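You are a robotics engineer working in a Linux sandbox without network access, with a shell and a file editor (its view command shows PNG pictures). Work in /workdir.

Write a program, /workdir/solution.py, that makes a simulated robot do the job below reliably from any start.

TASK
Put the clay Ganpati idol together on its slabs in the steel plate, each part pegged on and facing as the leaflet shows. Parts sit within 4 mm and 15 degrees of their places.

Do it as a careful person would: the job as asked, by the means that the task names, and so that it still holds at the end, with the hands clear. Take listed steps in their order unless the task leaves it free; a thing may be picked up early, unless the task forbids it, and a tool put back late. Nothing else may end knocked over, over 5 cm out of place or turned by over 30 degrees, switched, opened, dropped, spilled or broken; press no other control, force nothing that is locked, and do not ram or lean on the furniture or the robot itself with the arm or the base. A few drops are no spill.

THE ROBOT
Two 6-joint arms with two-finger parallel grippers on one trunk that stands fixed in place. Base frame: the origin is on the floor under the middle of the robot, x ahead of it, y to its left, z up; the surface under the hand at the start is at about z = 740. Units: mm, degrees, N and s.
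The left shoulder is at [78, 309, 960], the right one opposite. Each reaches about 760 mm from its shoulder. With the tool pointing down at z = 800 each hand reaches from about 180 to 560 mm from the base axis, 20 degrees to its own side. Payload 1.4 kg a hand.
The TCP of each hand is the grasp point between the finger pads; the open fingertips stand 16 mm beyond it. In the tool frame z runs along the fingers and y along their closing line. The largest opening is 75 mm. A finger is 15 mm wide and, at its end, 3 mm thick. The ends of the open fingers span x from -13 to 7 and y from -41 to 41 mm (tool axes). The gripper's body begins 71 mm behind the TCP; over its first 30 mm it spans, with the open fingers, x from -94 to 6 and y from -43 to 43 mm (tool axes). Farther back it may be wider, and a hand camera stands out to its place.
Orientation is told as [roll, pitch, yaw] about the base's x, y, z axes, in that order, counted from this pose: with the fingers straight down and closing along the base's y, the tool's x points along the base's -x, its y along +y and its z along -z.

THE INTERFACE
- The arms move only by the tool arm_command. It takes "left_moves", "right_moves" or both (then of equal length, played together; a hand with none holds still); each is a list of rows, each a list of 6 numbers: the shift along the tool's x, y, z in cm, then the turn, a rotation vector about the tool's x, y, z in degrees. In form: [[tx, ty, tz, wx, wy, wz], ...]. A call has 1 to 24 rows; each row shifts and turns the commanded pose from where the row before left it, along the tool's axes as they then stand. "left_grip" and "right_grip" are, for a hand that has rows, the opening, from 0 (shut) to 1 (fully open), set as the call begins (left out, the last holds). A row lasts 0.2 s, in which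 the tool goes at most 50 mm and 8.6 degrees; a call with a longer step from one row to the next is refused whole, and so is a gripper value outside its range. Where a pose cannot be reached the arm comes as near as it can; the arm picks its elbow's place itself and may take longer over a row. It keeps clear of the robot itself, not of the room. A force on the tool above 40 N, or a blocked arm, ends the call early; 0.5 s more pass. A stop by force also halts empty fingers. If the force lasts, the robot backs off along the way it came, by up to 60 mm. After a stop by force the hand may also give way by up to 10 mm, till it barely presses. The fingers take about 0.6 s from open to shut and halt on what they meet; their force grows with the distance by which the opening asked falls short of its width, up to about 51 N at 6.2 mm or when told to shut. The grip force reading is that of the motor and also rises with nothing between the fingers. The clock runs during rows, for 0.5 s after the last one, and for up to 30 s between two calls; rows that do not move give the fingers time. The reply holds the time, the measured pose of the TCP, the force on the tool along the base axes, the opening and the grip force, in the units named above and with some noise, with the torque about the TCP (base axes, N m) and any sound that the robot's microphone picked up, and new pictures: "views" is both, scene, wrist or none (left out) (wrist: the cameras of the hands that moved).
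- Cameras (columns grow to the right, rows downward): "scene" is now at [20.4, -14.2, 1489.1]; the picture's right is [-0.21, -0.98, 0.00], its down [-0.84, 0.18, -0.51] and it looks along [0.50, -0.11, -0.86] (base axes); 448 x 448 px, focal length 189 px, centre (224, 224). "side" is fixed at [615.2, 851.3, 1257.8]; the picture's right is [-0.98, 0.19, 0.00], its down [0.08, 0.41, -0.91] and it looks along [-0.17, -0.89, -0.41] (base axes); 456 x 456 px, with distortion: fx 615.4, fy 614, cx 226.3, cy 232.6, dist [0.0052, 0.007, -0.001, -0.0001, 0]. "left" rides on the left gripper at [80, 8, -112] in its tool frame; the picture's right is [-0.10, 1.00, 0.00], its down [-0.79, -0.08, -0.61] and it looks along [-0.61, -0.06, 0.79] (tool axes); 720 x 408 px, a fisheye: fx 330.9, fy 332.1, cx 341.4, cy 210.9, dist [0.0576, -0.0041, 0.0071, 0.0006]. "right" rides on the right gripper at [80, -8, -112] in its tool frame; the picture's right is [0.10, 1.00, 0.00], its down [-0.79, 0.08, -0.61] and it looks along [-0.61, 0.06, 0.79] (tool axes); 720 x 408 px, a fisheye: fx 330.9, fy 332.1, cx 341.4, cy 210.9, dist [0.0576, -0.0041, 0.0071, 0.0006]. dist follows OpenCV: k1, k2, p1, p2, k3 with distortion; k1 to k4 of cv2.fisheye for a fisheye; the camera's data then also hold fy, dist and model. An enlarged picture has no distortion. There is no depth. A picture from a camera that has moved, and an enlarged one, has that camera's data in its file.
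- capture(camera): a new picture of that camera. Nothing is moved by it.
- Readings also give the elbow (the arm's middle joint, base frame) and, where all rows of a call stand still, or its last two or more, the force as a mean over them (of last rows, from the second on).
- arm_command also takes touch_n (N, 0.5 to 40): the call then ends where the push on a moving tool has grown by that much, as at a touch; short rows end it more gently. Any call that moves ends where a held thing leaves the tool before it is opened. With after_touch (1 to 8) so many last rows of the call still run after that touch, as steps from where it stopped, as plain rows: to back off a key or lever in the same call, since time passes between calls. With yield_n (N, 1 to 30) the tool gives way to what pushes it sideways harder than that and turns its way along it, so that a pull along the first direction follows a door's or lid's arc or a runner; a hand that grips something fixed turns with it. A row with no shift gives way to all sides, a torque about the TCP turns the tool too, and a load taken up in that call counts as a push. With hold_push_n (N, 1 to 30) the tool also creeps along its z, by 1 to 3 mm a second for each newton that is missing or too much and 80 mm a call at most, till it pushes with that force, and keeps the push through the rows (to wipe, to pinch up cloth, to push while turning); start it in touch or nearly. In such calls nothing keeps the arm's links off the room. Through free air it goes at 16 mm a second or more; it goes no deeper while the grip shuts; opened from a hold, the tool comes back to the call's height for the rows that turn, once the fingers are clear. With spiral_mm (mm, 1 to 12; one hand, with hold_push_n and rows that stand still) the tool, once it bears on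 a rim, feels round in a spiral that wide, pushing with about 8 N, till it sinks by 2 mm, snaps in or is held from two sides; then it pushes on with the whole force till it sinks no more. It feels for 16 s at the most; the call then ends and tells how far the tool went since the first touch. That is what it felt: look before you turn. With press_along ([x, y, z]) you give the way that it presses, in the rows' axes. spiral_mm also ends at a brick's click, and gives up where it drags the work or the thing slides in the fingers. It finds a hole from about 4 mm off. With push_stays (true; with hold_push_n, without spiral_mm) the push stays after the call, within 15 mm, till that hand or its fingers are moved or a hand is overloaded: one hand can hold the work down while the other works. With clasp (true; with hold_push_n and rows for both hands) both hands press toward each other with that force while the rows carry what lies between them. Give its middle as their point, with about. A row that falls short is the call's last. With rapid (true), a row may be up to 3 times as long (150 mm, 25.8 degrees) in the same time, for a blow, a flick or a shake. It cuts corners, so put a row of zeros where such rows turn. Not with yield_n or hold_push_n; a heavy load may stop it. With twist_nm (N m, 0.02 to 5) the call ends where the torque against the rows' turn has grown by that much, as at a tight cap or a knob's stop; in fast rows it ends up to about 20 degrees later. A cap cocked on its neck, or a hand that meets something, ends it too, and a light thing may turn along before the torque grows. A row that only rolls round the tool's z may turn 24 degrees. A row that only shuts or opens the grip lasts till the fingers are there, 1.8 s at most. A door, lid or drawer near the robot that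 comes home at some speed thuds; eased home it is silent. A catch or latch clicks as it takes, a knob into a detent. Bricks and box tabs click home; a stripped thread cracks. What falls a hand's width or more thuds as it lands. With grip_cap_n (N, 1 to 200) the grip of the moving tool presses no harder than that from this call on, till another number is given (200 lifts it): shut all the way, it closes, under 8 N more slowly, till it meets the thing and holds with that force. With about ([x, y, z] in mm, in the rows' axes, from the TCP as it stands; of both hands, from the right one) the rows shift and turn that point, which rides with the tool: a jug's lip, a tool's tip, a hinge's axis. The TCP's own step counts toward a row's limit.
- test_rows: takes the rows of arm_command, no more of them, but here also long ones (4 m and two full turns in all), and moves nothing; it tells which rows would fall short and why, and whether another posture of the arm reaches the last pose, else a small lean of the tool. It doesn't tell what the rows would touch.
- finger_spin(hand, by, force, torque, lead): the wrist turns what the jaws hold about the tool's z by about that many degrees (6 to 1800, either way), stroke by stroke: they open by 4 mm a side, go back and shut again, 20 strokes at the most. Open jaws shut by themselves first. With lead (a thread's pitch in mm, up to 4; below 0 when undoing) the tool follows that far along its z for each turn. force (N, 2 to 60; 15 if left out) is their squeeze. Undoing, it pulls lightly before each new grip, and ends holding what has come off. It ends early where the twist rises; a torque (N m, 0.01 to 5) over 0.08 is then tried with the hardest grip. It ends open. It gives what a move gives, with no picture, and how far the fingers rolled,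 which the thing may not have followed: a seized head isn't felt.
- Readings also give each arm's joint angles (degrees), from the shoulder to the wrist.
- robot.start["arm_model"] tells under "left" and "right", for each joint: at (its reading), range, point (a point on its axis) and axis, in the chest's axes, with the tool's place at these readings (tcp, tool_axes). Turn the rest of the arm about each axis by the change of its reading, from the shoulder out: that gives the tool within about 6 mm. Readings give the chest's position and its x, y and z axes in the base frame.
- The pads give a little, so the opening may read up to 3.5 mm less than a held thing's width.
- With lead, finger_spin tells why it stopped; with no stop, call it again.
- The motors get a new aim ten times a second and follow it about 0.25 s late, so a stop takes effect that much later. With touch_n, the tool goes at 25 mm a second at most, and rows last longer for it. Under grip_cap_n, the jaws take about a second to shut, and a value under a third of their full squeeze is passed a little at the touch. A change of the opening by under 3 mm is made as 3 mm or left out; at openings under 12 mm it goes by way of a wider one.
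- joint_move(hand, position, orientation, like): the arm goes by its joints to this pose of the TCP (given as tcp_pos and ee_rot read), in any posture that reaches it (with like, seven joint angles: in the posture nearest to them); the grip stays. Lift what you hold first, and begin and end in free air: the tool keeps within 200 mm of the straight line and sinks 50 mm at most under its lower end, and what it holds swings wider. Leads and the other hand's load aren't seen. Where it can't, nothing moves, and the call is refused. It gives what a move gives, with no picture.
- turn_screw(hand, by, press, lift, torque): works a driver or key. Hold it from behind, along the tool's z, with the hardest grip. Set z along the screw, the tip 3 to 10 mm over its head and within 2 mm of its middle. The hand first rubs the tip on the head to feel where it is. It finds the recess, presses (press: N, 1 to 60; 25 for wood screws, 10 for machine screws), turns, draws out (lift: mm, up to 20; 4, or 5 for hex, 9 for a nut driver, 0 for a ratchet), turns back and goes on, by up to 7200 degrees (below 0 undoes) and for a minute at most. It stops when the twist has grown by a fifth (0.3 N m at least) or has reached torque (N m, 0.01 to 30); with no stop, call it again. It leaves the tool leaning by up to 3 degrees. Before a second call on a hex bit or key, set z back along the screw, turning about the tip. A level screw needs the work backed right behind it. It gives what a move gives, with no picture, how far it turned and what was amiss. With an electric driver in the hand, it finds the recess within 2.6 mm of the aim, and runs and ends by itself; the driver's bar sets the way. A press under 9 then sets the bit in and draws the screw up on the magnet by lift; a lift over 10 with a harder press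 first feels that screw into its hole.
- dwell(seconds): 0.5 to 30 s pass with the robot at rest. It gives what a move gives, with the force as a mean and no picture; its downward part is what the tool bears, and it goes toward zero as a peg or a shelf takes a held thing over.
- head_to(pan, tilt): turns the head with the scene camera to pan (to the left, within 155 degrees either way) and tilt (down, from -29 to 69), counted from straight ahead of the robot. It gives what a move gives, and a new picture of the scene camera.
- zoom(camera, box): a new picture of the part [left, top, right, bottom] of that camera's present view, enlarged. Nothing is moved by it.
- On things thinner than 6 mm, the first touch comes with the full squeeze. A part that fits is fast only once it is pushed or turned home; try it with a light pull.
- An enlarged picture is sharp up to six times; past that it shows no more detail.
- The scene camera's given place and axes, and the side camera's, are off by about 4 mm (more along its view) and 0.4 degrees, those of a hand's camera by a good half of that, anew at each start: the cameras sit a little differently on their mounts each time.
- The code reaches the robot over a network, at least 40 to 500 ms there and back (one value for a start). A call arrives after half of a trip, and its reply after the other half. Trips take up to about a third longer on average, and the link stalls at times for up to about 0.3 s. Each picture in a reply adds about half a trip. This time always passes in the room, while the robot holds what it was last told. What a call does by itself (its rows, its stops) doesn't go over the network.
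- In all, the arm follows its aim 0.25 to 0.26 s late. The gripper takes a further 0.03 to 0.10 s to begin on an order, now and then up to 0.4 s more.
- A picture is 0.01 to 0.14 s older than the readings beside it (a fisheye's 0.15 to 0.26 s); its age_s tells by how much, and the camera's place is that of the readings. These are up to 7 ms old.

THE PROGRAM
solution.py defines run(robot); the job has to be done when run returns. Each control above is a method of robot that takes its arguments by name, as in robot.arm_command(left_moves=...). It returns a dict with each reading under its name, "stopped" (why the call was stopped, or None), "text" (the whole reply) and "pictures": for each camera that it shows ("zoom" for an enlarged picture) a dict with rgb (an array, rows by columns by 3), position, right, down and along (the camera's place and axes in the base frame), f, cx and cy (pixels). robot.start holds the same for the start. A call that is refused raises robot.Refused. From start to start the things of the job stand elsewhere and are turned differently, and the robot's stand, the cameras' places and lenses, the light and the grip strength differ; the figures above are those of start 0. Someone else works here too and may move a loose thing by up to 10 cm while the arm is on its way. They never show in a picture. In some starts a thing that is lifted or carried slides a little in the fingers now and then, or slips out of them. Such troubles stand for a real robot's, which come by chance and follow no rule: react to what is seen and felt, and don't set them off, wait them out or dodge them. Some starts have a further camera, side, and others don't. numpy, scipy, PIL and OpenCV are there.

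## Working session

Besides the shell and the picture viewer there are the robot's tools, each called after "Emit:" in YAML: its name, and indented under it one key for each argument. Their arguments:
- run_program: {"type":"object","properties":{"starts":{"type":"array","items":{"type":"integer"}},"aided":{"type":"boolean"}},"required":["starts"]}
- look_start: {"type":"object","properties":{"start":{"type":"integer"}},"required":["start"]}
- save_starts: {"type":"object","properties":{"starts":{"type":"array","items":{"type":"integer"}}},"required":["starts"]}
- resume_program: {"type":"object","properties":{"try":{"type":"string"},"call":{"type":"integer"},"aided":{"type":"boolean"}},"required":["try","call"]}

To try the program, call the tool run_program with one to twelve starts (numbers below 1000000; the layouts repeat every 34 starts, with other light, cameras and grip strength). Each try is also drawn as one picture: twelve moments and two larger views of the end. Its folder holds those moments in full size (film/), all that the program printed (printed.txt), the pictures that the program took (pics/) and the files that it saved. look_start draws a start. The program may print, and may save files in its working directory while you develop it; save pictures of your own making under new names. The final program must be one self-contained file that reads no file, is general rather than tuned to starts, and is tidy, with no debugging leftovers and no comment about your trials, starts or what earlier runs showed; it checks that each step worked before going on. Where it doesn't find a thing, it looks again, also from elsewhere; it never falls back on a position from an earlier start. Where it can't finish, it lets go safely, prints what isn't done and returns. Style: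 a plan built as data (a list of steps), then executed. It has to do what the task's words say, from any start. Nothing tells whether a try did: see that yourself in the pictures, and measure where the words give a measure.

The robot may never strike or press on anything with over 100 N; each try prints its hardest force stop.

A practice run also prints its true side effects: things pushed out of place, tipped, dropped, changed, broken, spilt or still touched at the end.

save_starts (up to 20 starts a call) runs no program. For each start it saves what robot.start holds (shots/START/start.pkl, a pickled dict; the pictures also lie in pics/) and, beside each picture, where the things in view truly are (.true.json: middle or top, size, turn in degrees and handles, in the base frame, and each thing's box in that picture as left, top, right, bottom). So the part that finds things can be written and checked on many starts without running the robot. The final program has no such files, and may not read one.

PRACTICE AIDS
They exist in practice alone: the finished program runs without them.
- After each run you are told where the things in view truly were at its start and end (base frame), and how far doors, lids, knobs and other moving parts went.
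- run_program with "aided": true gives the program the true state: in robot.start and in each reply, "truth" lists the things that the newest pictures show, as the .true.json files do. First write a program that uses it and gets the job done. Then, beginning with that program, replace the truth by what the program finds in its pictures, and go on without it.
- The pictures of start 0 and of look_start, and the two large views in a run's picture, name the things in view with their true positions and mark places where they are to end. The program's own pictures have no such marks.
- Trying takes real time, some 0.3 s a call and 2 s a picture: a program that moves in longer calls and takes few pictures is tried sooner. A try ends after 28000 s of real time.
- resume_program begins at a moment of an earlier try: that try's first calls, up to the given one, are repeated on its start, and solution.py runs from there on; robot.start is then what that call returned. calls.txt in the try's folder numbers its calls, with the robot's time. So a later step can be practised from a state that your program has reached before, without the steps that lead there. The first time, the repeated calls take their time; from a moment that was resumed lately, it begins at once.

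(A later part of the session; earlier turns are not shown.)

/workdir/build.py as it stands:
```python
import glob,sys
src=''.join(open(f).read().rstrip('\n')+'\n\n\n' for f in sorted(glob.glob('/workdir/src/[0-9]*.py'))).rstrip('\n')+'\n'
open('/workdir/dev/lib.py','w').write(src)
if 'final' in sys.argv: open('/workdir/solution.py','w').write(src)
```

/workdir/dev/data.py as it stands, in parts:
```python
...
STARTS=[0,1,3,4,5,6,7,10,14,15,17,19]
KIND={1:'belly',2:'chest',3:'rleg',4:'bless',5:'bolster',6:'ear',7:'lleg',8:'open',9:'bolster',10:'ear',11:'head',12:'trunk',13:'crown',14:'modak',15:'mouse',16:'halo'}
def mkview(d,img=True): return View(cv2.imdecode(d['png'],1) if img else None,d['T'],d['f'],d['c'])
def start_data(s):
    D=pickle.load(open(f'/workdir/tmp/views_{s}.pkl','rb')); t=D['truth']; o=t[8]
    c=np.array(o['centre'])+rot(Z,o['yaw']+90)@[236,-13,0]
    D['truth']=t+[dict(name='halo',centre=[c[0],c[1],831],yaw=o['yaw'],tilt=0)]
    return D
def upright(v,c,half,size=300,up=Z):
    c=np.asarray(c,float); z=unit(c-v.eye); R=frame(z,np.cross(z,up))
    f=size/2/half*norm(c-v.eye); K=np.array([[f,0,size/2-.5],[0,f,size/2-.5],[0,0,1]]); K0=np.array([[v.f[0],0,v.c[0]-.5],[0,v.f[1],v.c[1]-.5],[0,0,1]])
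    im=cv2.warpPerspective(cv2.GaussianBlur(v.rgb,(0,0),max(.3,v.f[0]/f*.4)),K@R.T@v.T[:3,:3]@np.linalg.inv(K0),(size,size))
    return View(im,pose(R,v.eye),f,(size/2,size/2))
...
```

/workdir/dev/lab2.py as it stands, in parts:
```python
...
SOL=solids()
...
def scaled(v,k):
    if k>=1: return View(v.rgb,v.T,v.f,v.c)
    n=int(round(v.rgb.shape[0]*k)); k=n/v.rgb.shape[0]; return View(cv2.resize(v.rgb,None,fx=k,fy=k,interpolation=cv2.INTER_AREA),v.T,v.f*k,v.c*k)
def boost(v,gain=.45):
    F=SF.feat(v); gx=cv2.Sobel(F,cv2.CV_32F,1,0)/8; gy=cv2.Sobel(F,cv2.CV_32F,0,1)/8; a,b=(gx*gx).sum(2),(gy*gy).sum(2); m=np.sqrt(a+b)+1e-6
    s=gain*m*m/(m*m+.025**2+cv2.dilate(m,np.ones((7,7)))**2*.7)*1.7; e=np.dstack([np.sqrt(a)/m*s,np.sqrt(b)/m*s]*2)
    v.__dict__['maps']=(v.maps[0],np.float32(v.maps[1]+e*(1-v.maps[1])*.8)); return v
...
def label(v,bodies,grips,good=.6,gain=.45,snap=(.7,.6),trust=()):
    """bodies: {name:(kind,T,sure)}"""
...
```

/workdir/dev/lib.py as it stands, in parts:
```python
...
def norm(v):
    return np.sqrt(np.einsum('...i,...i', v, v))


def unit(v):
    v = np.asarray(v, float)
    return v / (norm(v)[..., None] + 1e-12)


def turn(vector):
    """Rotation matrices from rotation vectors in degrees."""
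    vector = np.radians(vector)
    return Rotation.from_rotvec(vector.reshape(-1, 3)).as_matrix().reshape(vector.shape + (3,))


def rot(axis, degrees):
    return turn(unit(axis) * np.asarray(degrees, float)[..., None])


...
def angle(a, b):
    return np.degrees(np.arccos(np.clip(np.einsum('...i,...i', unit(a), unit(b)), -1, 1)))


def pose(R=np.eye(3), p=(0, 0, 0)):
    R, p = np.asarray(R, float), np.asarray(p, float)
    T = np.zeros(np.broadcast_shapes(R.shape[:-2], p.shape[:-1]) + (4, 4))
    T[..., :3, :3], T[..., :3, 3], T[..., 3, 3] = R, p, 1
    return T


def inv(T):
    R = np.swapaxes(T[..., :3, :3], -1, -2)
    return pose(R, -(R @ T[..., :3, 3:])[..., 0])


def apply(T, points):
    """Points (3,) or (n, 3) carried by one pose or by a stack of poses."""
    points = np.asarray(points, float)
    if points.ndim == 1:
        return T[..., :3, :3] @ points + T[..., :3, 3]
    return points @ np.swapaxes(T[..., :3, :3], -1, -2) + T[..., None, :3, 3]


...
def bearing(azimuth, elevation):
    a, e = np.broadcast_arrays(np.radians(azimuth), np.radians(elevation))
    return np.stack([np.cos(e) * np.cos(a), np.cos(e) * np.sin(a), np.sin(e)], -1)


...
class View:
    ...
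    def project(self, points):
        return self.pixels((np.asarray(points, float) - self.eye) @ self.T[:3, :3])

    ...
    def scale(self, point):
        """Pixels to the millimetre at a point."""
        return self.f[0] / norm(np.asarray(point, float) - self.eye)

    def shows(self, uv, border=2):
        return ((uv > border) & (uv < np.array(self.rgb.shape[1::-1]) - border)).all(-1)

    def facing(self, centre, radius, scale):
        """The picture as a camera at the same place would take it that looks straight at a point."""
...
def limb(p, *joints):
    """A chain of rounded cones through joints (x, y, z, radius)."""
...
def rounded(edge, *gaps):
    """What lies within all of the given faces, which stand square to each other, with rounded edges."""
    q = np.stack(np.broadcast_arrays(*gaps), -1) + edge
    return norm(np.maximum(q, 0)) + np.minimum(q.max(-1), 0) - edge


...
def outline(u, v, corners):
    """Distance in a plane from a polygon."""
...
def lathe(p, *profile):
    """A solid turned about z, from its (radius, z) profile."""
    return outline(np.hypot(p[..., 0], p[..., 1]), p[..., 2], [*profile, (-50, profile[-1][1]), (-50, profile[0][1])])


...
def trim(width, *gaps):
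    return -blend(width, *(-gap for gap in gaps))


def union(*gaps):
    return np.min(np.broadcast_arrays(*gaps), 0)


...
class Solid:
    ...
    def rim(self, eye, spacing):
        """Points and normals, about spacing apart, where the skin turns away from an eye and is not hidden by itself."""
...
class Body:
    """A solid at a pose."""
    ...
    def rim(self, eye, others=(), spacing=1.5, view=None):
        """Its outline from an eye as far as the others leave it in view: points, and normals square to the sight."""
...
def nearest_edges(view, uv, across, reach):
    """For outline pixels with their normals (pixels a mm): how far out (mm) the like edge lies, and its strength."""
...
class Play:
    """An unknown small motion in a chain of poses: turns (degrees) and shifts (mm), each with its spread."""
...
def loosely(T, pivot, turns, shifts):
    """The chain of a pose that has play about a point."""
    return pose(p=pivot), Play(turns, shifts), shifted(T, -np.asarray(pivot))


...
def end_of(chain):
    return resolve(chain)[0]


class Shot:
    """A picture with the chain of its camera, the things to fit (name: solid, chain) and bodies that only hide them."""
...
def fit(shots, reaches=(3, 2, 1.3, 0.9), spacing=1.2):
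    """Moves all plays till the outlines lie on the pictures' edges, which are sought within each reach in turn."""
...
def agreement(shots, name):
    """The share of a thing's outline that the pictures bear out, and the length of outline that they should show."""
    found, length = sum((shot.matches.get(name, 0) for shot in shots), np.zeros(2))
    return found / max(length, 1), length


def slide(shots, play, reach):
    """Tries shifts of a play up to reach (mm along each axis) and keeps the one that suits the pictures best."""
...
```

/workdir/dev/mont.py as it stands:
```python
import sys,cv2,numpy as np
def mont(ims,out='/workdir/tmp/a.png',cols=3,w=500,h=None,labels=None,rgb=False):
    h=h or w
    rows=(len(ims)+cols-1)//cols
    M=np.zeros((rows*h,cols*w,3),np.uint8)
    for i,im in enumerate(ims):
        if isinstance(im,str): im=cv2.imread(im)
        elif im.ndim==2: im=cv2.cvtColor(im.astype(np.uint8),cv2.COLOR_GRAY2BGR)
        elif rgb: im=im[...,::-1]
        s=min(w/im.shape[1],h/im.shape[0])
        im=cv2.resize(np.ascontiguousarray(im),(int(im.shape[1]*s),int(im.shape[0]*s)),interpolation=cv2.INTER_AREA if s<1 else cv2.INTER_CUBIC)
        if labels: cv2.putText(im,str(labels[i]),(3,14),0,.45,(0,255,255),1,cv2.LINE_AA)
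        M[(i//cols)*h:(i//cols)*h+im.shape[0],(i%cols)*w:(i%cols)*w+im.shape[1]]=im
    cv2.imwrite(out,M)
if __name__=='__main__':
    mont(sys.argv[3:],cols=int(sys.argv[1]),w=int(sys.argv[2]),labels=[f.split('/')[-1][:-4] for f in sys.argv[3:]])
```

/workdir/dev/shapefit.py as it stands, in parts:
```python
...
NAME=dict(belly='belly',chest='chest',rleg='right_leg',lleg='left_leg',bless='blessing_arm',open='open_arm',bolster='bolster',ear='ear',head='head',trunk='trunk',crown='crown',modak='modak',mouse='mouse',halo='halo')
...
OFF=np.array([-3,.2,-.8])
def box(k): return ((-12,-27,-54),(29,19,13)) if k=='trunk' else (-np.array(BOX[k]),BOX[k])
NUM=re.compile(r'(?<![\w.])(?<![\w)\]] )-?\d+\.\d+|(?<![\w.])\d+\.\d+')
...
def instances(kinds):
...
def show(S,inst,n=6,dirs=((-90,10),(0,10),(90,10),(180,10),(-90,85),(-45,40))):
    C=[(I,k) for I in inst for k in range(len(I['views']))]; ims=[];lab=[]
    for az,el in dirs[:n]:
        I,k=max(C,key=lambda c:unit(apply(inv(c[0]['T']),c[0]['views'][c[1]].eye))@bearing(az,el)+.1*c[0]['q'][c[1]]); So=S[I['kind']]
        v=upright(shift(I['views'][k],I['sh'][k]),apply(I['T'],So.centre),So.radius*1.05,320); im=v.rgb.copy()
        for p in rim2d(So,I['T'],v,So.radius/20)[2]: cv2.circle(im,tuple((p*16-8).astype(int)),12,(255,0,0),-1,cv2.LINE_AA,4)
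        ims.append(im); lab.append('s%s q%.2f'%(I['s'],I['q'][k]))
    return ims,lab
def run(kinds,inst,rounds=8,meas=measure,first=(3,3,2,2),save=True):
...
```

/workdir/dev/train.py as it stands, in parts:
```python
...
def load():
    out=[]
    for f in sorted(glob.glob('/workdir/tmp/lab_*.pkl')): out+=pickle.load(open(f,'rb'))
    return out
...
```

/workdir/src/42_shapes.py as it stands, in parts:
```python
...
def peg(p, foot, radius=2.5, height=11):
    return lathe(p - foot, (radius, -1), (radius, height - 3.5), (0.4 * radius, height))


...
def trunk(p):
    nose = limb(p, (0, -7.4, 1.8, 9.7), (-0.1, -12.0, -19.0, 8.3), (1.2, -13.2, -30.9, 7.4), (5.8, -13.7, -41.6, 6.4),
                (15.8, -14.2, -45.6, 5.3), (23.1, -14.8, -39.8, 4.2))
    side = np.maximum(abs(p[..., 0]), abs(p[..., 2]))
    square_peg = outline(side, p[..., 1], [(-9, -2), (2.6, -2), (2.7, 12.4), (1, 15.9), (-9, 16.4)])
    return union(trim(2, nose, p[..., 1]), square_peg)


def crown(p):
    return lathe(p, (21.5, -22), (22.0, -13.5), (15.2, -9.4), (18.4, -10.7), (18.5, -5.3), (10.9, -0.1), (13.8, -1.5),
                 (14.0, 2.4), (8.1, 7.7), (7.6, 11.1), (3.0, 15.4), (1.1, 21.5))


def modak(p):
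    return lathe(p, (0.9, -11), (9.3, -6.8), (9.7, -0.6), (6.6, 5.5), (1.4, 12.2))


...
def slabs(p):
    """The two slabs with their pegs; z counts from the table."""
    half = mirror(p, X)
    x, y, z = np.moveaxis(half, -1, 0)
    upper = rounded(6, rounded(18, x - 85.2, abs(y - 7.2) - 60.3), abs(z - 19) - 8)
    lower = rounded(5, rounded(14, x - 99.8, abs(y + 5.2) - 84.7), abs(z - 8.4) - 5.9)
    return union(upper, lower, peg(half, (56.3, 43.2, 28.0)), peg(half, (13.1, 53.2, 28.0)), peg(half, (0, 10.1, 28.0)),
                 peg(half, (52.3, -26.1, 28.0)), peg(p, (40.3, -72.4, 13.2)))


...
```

View /workdir/tmp/a.png

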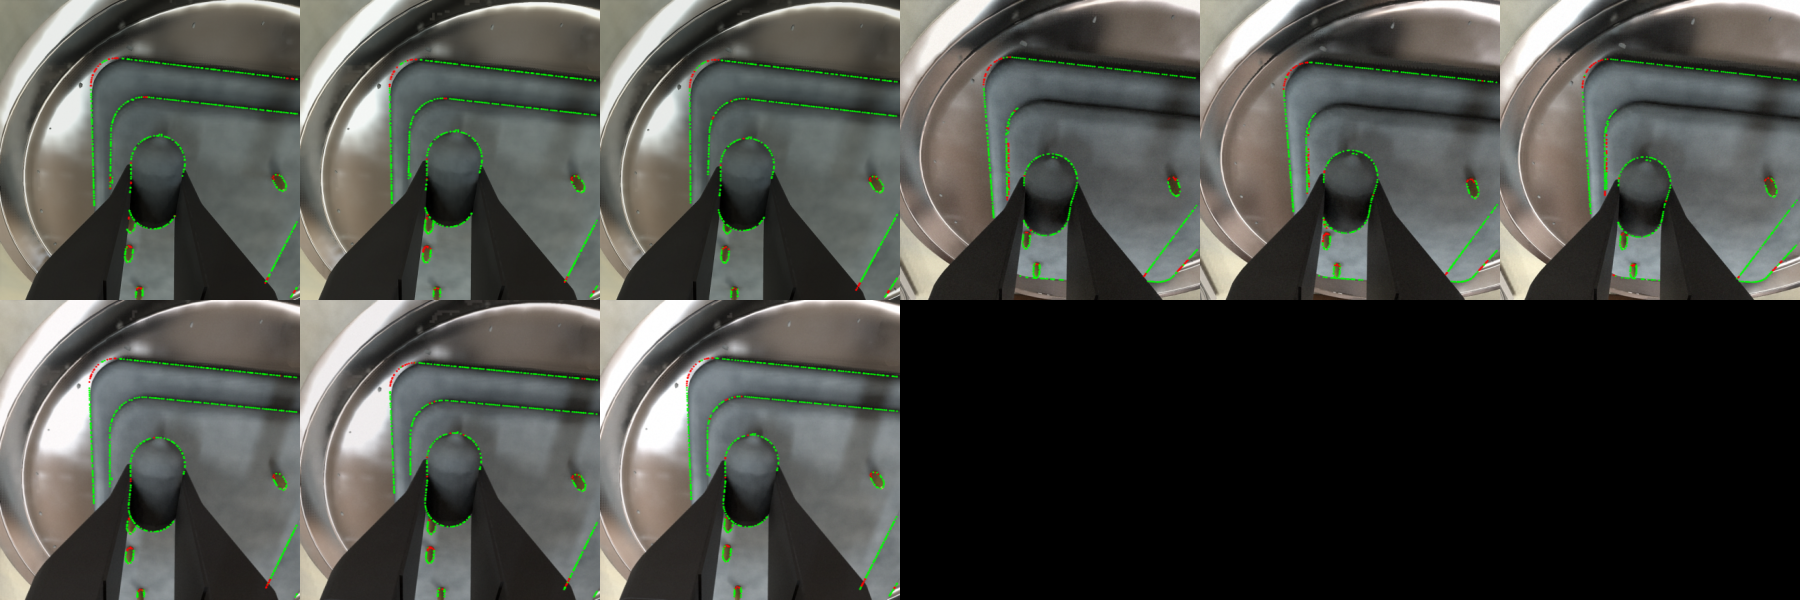

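```bash
cd /workdir; sed -i 's/lathe(p - foot, (radius, -1),/lathe(p - foot, (radius, -4),/' src/42_shapes.py; python build.py; cat > tmp/t1.py <<'E'
import sys; sys.path.insert(0,'/workdir/dev')
from lab2 import *
ims=[];lab=[]
for i,r,n in((13,27,4),(14,15,4)):
    C=[]
    for s in STARTS:
        D=start_data(s); T=pickle.load(open(f'tmp/poses_{s}.pkl','rb'))[i]
        if D['truth'][i]['tilt']>2: continue
        C+=[(unit(d['T'][:3,3]-T[:3,3])[2]+norm(d['T'][:3,3]-T[:3,3])/1000,d,T,s) for d in D['views'] if d['idx']==i]
    for e,d,T,s in sorted(C,key=lambda c:c[0])[:n]:
        v=upright(mkview(d),T[:3,3],r,400); im=v.rgb.astype(float); im=np.clip((im-15)*120/max(np.median(im[150:250,150:250])-15,20),0,255).astype(np.uint8)
        for p in v.project(Body(SOL[KIND[i]],T).rim(v.eye,(),.8)[0]): cv2.circle(im,tuple((p*16-8).astype(int)),14,(255,0,0),-1,cv2.LINE_AA,4)
        ims.append(im); lab.append('s%d el%.0f'%(s,90-angle(v.eye-T[:3,3],Z)))
mont(ims,cols=4,w=400,labels=lab,rgb=True)
E
OMP_NUM_THREADS=1 python tmp/t1.py
```

```text
(no output)
```

View /workdir/tmp/a.png

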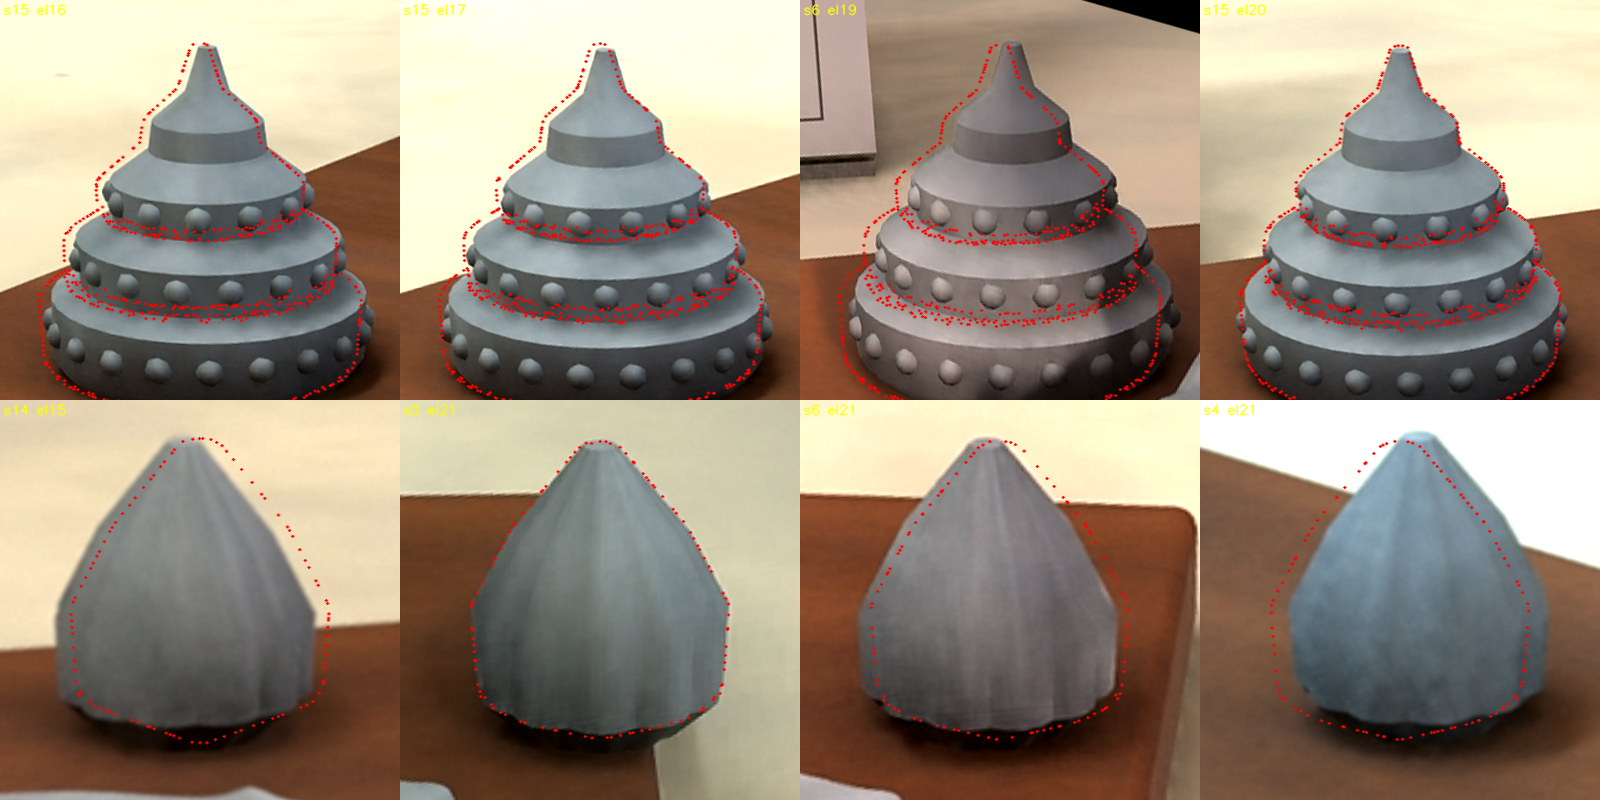

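```bash
cd /workdir; python - <<'E'
import re
s=open('src/42_shapes.py').read()
s=re.sub(r"def crown\(p\):\n(?:    .*\n)+","""def crown(p):
    return lathe(p, (21.3, -22), (21.6, -13.8), (17.9, -11), (17.8, -5.6), (13.4, -2), (13.3, 2.4), (8.1, 7.4),
                 (7.6, 11.1), (3.0, 15.4), (1.1, 21.5))
""",s)
s=s.replace("lathe(p, (0.9, -11),","lathe(p, (13 / 2, -11),")
s=s.replace("upper = rounded(6, rounded(18, x - 85.2, abs(y - 7.2) - 60.3), abs(z - 19) - 8)","upper = rounded(6.0, rounded(18.0, x - 85.2, abs(y - 7.2) - 60.3), abs(z - 19) - 8)")
s=s.replace("lower = rounded(5, rounded(14, x","lower = rounded(5.0, rounded(17.0, x")
open('src/42_shapes.py','w').write(s)
E
python build.py; cat > dev/refit.py <<'E'
from lab2 import *
from shapefit import Param,run,instances,show,refine,fit_shape
def crop(d,c,rad,scale=3): return boost(mkview(d).facing(np.array(c,float),rad,min(scale,3)))
def crop2(*a):
    v=crop(*a); v.F=0; v.rgb=v.rgb; return v
SF.crop=crop2
def meas(v,uv,d,sig):
    o,w=nearest_edges(v,uv,d,sig); return o,w*v.shows(uv,6)
if __name__=='__main__':
  ims=[];lab=[]
  for k in sys.argv[1:]:
    if k=='trunk':
        lying=pickle.load(open('/workdir/tmp/lying.pkl','rb')); inst=[]
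        for s in STARTS:
            D=start_data(s); T=pickle.load(open(f'/workdir/tmp/poses_{s}.pkl','rb'))[12]; V=[crop2(d,apply(T,SOL[k].centre),46) for d in D['views'] if d['idx']==12]
            inst.append(dict(s=s,i=12,kind=k,T=T,T0=T,sd=[15]*3+[3]*3,views=V,sh=np.zeros((len(V),2))))
        S=run([k],inst,25,meas); a,b=[],[]
        for I in inst[:12]: x,y=show(S,[I],1,[(20,30)]); a+=x; b+=y
        for I in inst: lying[I['s'],12]=I['T']
        pickle.dump(lying,open('/workdir/tmp/lying.pkl','wb')); print([(round(np.mean(I['q']),2),round(90-angle(I['T'][:3,1],Z))) for I in inst])
    elif k=='slabs':
        SF.NAME['slabs']='slabs'; SF.box=lambda k:((-102,-92,0),(102,84,40)); inst=[]
        for s in STARTS[::2]:
            D=start_data(s); V=[crop2(d,D['B'][:3,3]+[0,0,20],135,2) for d in [d for d in D['views'] if d['idx'] is None and d['h']!='scene'][::3]]
            inst.append(dict(s=s,i=0,kind=k,T=D['B'],T0=D['B'],sd=[.02,.02,.2,.3,.3,.2],views=V,sh=np.zeros((len(V),2))))
        old=SF.Solid; SF.Solid=lambda f,a,b,step,margin:old(f,a,b,1.2,3); S=run([k],inst,5,meas,first=(2,1.5)); a,b=[],[]
    else:
        kinds=['rleg','lleg'] if k=='rleg' else [k]; inst=instances(kinds); S=run(kinds,inst,6,meas); a,b=show(S,inst,3,((-90,10),(0,10),(-45,50)))
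    ims+=a; lab+=b; del inst
  if ims: mont(ims,cols=6,w=320,labels=lab,rgb=True)
E
cd dev; time OMP_NUM_THREADS=1 python refit.py crown modak trunk; grep -A7 -E "def (crown|modak|trunk)" ../src/42_shapes.py
```

```text
crown 7 res 0.21 0.59 q 0.84 pos sd [1.7 0.7 1.1] view sd 0.56 [-21.8 -21.8 -22. ] [21.8 21.8 21.4]
modak 10 res 0.20 0.58 q 0.80 pos sd [1.5 0.8 1.2] view sd 0.48 [ -9.5  -9.5 -11. ] [ 9.5  9.5 10.9]
trunk 12 res 0.12 0.31 q 0.91 pos sd [0.1 0.2 0.2] view sd 0.78 [ -9.7 -19.2 -51.5] [27.9 15.6 11. ]
[(np.float64(0.95), 85), (np.float64(0.92), 85), (np.float64(0.96), 20), (np.float64(0.96), 86), (np.float64(0.84), -39), (np.float64(0.93), 84), (np.float64(0.77), -21), (np.float64(0.93), 86), (np.float64(0.92), -52), (np.float64(0.86), -65), (np.float64(0.92), 85), (np.float64(0.99), 85)]
def trunk(p):
    nose = limb(p, (0, -7.6, 1.3, 9.7), (0.2, -10.8, -17.8, 8.5), (1.5, -11.5, -30.4, 7.5), (6.4, -11.4, -42.1, 6.4),
                (16.6, -11.7, -46.1, 5.4), (23.8, -12.7, -40.2, 4.3))
    side = np.maximum(abs(p[..., 0]), abs(p[..., 2]))
    square_peg = outline(side, p[..., 1], [(-9, -2), (2.5, -2), (2.7, 12.4), (1, 15.5), (-9, 16.4)])
    return union(trim(2, nose, p[..., 1]), square_peg)


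def crown(p):
    return lathe(p, (21.6, -22), (21.8, -12.9), (16.9, -11), (18.5, -5.2), (12.8, -2), (13.8, 2.5), (8.0, 7.5),
                 (7.6, 11.0), (3.1, 15.2), (1.1, 21.3))


def modak(p):
    return lathe(p, (13 / 2, -11), (9.5, -7.8), (9.6, -1.7), (6.2, 4.4), (1.2, 10.8))


def mouse(p):
    body = egg(p, (4.6, 0.7, -2.3), (14.2, 9.2, 10.6))
    snout = limb(p, (-7.7, 0.7, 2.9, 6.6), (-18.3, 0.7, 3.8, 2.2))
    ears = egg(mirror(p - (0, 0.7, 0), Y), (-6.6, 4.8, 8.8), (1.1, 2.7, 3.1))
real	0m36.246s
user	0m35.015s
sys	0m0.879s
```

View /workdir/tmp/a.png

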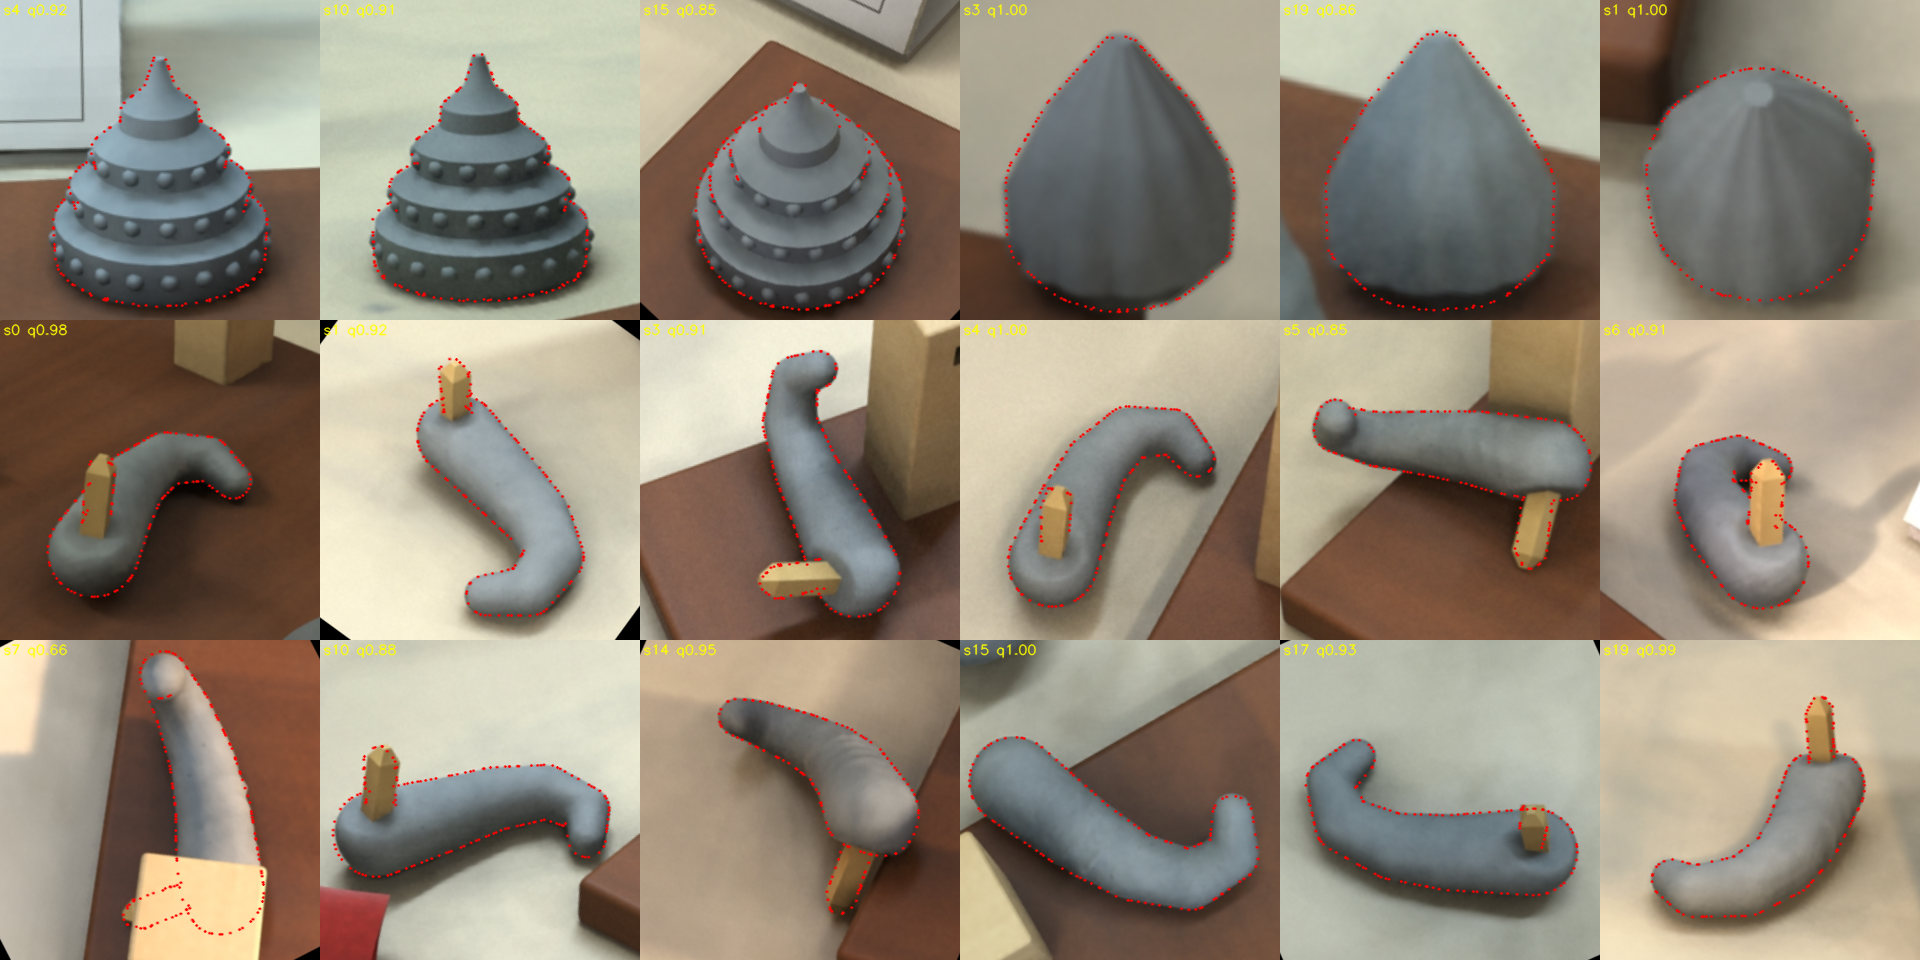

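```bash
cd /workdir; sed -i 's/(16.9, -11), (18.5, -5.2), (12.8, -2), (13.8, 2.5)/(17.7, -11), (18.2, -5.2), (13.3, -2), (13.6, 2.5)/' src/42_shapes.py; cat > tmp/t1.py <<'E'
import sys; sys.path.insert(0,'/workdir/dev')
from data import *
ly=pickle.load(open('tmp/lying.pkl','rb')); tt=np.array([start_data(s)['truth'][12]['tilt'] for s in STARTS]); R=np.array([ly[s,12][:3,:3] for s in STARTS])
f=lambda x:angle(R@turn(np.r_[x,0])@Z,Z)-tt
r=least_squares(f,[0,0],loss='soft_l1'); print(tt,f([0,0]),r.x,f(r.x)); print(R[:,2,:])
E
python tmp/t1.py; python build.py; cd dev; time OMP_NUM_THREADS=1 python refit.py slabs; grep -A9 -E "def (slabs)" ../src/42_shapes.py
```

```text
[101 101  88 101  61 101  77 101  53  69 101 101] [-10.2  -9.5  -4.4 -10.3   6.   -9.7   2.8  -9.8   7.7   9.3 -10.2  -8.8] [ 9.9 -0.8] [-0.3  0.4 -0.1 -0.5  0.1  0.1  0.1  0.  -0.7  0.5 -0.4  1. ]
[[-0.1  1.  -0. ]
 [-0.1  1.  -0. ]
 [ 0.9  0.3  0.1]
 [-0.1  1.  -0. ]
 [ 0.7 -0.6  0.4]
 [-0.1  1.  -0. ]
 [ 0.9 -0.4  0.2]
 [-0.1  1.  -0. ]
 [ 0.4 -0.8  0.5]
 [ 0.4 -0.9  0.2]
 [-0.1  1.  -0. ]
 [-0.1  1.  -0. ]]
slabs 6 res 0.25 0.65 q 0.77 pos sd [0.1 0.2 0.4] view sd 0.53 [-100.2  -90.1    1.5] [100.2  80.   38.6]
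def slabs(p):
    """The two slabs with their pegs; z counts from the table."""
    half = mirror(p, X)
    x, y, z = np.moveaxis(half, -1, 0)
    upper = rounded(7.6, rounded(20.2, x - 85.7, abs(y - 7.4) - 60.8), abs(z - 19) - 8)
    lower = rounded(6.6, rounded(20.3, x - 100.2, abs(y + 5.0) - 85.1), abs(z - 8.1) - 6.7)
    return union(upper, lower, peg(half, (56.4, 43.7, 27.0)), peg(half, (13.1, 53.7, 27.3)), peg(half, (0, 10.4, 27.4)),
                 peg(half, (52.4, -25.9, 27.6)), peg(p, (40.4, -72.3, 12.4)))


real	0m37.232s
user	0m35.491s
sys	0m1.295s
```

```bash
cd /workdir; python build.py; cat > tmp/t1.py <<'E'
import sys; sys.path.insert(0,'/workdir/dev')
from lab2 import *
ims=[];lab=[];C=[]
for s in STARTS:
    D=start_data(s); T=pickle.load(open(f'tmp/poses_{s}.pkl','rb'))[11]
    if D['truth'][11]['tilt']>2: continue
    C+=[(unit(apply(inv(T),d['T'][:3,3])-[0,-19.4,-10.9]),d,T,s) for d in D['views'] if d['idx']==11]
for az,el,r in((-90,10,9),(-90,25,9),(-90,45,9),(-60,20,9),(-120,20,9),(-10,15,28),(-170,15,28),(0,10,28),(-30,15,28),(-90,15,28)):
    e,d,T,s=max(C,key=lambda c:c[0]@bearing(az,el)); C=[c for c in C if c[1] is not d]
    v=upright(mkview(d),apply(T,[0,-19.4,-10.9] if r<20 else [0,-8,-6]),r,380); im=v.rgb.astype(float); im=np.clip((im/np.percentile(im[130:250,130:250],80))**.6*190,0,255).astype(np.uint8)
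    if r>20:
        for p in v.project(Body(SOL['head'],T).rim(v.eye,(),1.2)[0]): cv2.circle(im,tuple((p*16-8).astype(int)),12,(255,0,0),-1,cv2.LINE_AA,4)
    ims.append(im); lab.append('s%d az%.0f el%.0f'%(s,np.degrees(np.arctan2(e[1],e[0])),90-angle(e,Z)))
mont(ims,cols=5,w=380,labels=lab,rgb=True)
E
OMP_NUM_THREADS=1 python tmp/t1.py
```

```text
(no output)
```

View /workdir/tmp/a.png

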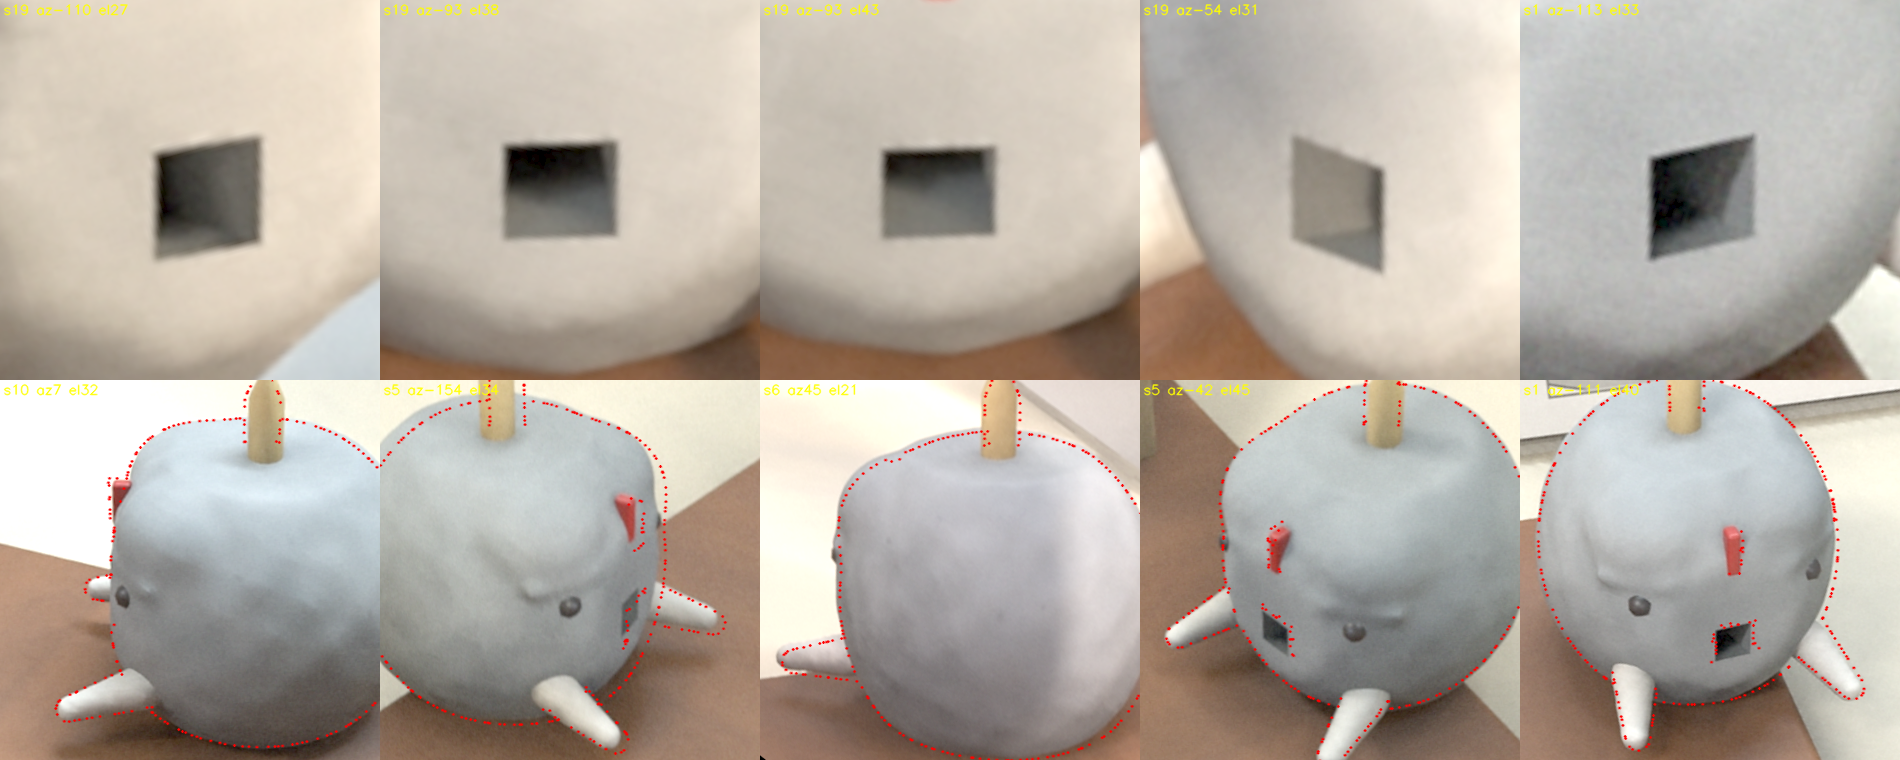

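```bash
cd /workdir; cat > tmp/t1.py <<'E'
import sys; sys.path.insert(0,'/workdir/dev')
from data import *
import re
Q=turn(np.array([9.9,-.8,0]))
J=np.array([(0, -7.6, 1.3, 9.7), (0.2, -10.8, -17.8, 8.5), (1.5, -11.5, -30.4, 7.5), (6.4, -11.4, -42.1, 6.4),(16.6, -11.7, -46.1, 5.4), (23.8, -12.7, -40.2, 4.3)]); J[:,:3]=J[:,:3]@Q
t=['(%.1f, %.1f, %.1f, %.1f)'%tuple(j) for j in J]
s=open('src/42_shapes.py').read()
s=re.sub(r"def trunk\(p\):\n(?:    .*\n)+",f"""def trunk(p):
    nose = limb(p, {', '.join(t[:3])},
                {', '.join(t[3:])})
    q = (p - (0.0, 0, 0.0)) @ turn(5 * np.array([-3.5, 0.0, 0.0]))
    side = np.maximum(abs(q[..., 0]), abs(q[..., 2]))
    square_peg = outline(side, q[..., 1], [(-9, -3), (2.5, -3), (2.6, 12.4), (1, 15.5), (-9, 16.4)])
    return union(trim(2, nose, p[..., 1] - 0.0 + 0.0 * p[..., 2] / 10), square_peg)
""",s); open('src/42_shapes.py','w').write(s)
for s in STARTS:
    f=f'tmp/poses_{s}.pkl'; P=pickle.load(open(f,'rb')); P[12]=pickle.load(open('tmp/lying.pkl','rb'))[s,12]@pose(Q); pickle.dump(P,open(f,'wb'))
E
python tmp/t1.py; python build.py; cd dev; sed -i 's/((-12,-27,-54),(29,19,13))/((-12,-27,-52),(30,19,15))/' shapefit.py; sed -i "s/S=run(\[k\],inst,25,meas)/S=run([k],inst,20,SF.measure)/; s/v=crop(\*a); v.F=0/v=crop(*a); v.F=SF.feat(v)/" refit.py; time OMP_NUM_THREADS=1 python refit.py trunk; grep -A7 -E "def (trunk)" ../src/42_shapes.py; cd ..; cat > tmp/t1.py <<'E'
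import sys; sys.path.insert(0,'/workdir/dev')
from data import *
ly=pickle.load(open('tmp/lying.pkl','rb')); tt=np.array([start_data(s)['truth'][12]['tilt'] for s in STARTS]); R=np.array([ly[s,12][:3,:3] for s in STARTS])
f=lambda x:angle(R@turn(np.r_[x,0])@Z,Z)-tt
r=least_squares(f,[0,0],loss='soft_l1'); print(r.x,f(r.x))
E
python tmp/t1.py
```

```text
trunk 12 res 0.10 0.23 q 0.92 pos sd [0.4 0.4 0.4] view sd 0.77 [ -8.8 -24.9 -49.1] [27.9 15.1 12.4]
[(np.float64(0.98), 77), (np.float64(0.99), 77), (np.float64(0.98), 22), (np.float64(0.97), 78), (np.float64(0.81), -32), (np.float64(0.98), 77), (np.float64(0.75), -18), (np.float64(0.98), 77), (np.float64(0.92), -43), (np.float64(0.83), -57), (np.float64(0.97), 77), (np.float64(0.99), 77)]
def trunk(p):
    nose = limb(p, (1.0, -7.4, 2.8, 9.7), (0.7, -13.6, -14.6, 8.5), (1.6, -16.7, -27.6, 7.5),
                (6.2, -18.6, -39.5, 6.4), (16.3, -19.3, -43.8, 5.3), (23.7, -19.1, -38.0, 4.3))
    q = (p - (0.8, 0, 1.5)) @ turn(5 * np.array([-3.9, 0.4, 0.4]))
    side = np.maximum(abs(q[..., 0]), abs(q[..., 2]))
    square_peg = outline(side, q[..., 1], [(-9, -3), (2.7, -3), (2.6, 12.7), (1, 15.7), (-9, 16.4)])
    return union(trim(2, nose, p[..., 1] - 0.4 + 0.7 * p[..., 2] / 10), square_peg)

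[-0.1  0.9] [-0.3  0.4 -0.2 -0.2  0.1  0.  -0.   0.1 -0.2  0.6 -0.3  0.8]
real	0m28.588s
user	0m27.383s
sys	0m0.580s
```

View /workdir/tmp/a.png

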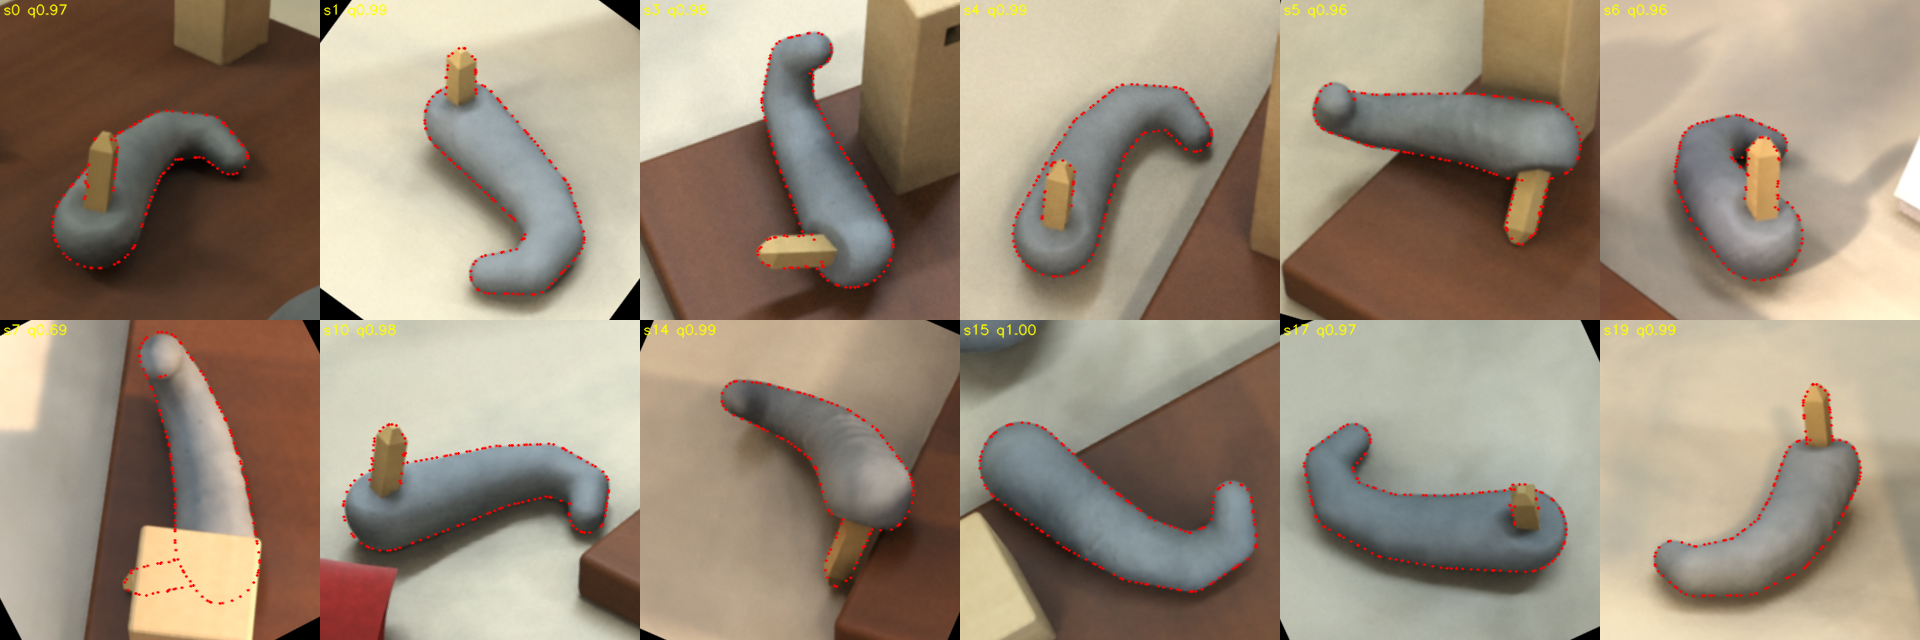

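```bash
cd /workdir; cat > tmp/t1.py <<'E'
import sys; sys.path.insert(0,'/workdir/dev')
from data import *
import re
A=pose(turn(np.array([0,1.3,2.])),(0.8,.3,1.4))
J=np.array([(1.0, -7.4, 2.8, 9.7), (0.7, -13.6, -14.6, 8.5), (1.6, -16.7, -27.6, 7.5),(6.2, -18.6, -39.5, 6.4), (16.3, -19.3, -43.8, 5.3), (23.7, -19.1, -38.0, 4.3)]); J[:,:3]=apply(inv(A),J[:,:3])
t=['(%.1f, %.1f, %.1f, %.1f)'%tuple(j) for j in J]
s=open('src/42_shapes.py').read()
s=re.sub(r"def trunk\(p\):\n(?:    .*\n)+",f"""def trunk(p):
    nose = limb(p, {', '.join(t[:3])},
                {', '.join(t[3:])})
    x, y, z = np.moveaxis(p @ rot(X, -20), -1, 0)
    square_peg = outline(np.maximum(abs(x), abs(z)), y, [(-9, -3), (2.6, -3), (2.6, 12.4), (1, 15.4), (-9, 15.4)])
    return union(trim(2, nose, p[..., 1]), square_peg)
""",s); open('src/42_shapes.py','w').write(s)
for s in STARTS:
    f=f'tmp/poses_{s}.pkl'; P=pickle.load(open(f,'rb')); P[12]=pickle.load(open('tmp/lying.pkl','rb'))[s,12]@A; pickle.dump(P,open(f,'wb'))
E
python tmp/t1.py; python build.py; cd dev; sed -i 's/((-12,-27,-52),(30,19,15))/((-12,-27,-52),(30,17,13))/' shapefit.py; sed -i 's/inst,20,SF/inst,8,SF/' refit.py; OMP_NUM_THREADS=1 python refit.py trunk | head -1; grep -A5 -E "def (trunk)" ../src/42_shapes.py; cd ..; python build.py
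cat > dev/lab007.py <<'E'
from lab2 import *
ly=pickle.load(open('/workdir/tmp/lying.pkl','rb'))
for s in map(int,sys.argv[1:]):
    D=start_data(s); P=pickle.load(open(f'/workdir/tmp/poses_{s}.pkl','rb')); P[12]=ly[s,12]; W={0:('slabs',D['B'],1)}; out=[]
    for i,k in KIND.items():
        V=[boost(mkview(d).facing(apply(P[i],SOL[k].centre),SOL[k].radius+14,2.5)) for d in D['views'] if d['idx']==i]; T=P[i]
        if V:
            ch=loosely(T,apply(T,SOL[k].centre),(5,5,5) if D['truth'][i]['tilt'] else (.3,.3,3),3); S=[Shot(v,(v.T,Play(0,(.8,.8,0))),{0:(SOL[k],ch)}) for v in V]
            fit(S,(2,1.3,.9)); 
            if agreement(S,0)[0]<.75: slide(S,ch[1],10); fit(S,(3,3,2,2,1.3,.9))
            T=P[i]=end_of(ch); q=agreement(S,0)[0]
            if q<.8: print(s,k,round(q,2),end='; ')
        W[i]=(k,T,1)
    pickle.dump(P,open(f'/workdir/tmp/poses_{s}.pkl','wb'))
    for d in D['views']:
        v=mkview(d); B=dict(W); c=apply(W[d['idx'] or 0][1],[0,0,0])
        if s==1:
            B[2]=('chest',pose(rot(Z,D['truth'][2]['yaw']),D['truth'][2]['centre']),0)
            for t in d['truth']:
                if t['name']=='chest piece': B[20]=('chest',pose(rot(Z,t['yaw']),t['centre']+SF.OFF),1)
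        L=label(scaled(v,3.2/v.scale(c)),B,[] if d['h']=='scene' else [(d['tool'],75)],gain=.3); L['h']=d['h']; out.append(L)
    pickle.dump(out,open(f'/workdir/tmp/lab_007_{s}.pkl','wb')); print(s,flush=True)
E
cd dev; OMP_NUM_THREADS=1 python -c "import lab2"; (OMP_NUM_THREADS=1 python lab007.py 0 1 3 4 5 6 > ../tmp/o1 2>&1 &) ; OMP_NUM_THREADS=1 python lab007.py 7 10 14 15 17 19 > ../tmp/o2 2>&1; while pgrep -f lab007.py >/dev/null; do sleep 2; done; cat ../tmp/o1 ../tmp/o2
```

```text
trunk 12 res 0.11 0.25 q 0.92 pos sd [0.1 0.1 0.1] view sd 0.78 [ -9.6 -25.5 -50.1] [27.5 15.  11.1]
def trunk(p):
    nose = limb(p, (0.1, -7.4, 1.4, 9.7), (-0.1, -13.7, -15.4, 8.5), (1.0, -17.1, -28.9, 7.5),
                (5.8, -19.1, -40.7, 6.4), (15.9, -20.1, -44.8, 5.3), (23.3, -20.0, -38.9, 4.3))
    x, y, z = np.moveaxis(p @ rot(X, -20), -1, 0)
    square_peg = outline(np.maximum(abs(x), abs(z)), y, [(-9, -3), (2.7, -3), (2.6, 12.6), (1, 15.6), (-9, 15.3)])
    return union(trim(2, nose, p[..., 1]), square_peg)
0
1 chest 0.29; 1 halo 0.71; 1
3
4
5 halo 0.74; 5
6
7 trunk 0.76; 7 mouse 0.62; 7
10
14
15
17
19Exception ignored on flushing sys.stdout:
BrokenPipeError: [Errno 32] Broken pipe
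```

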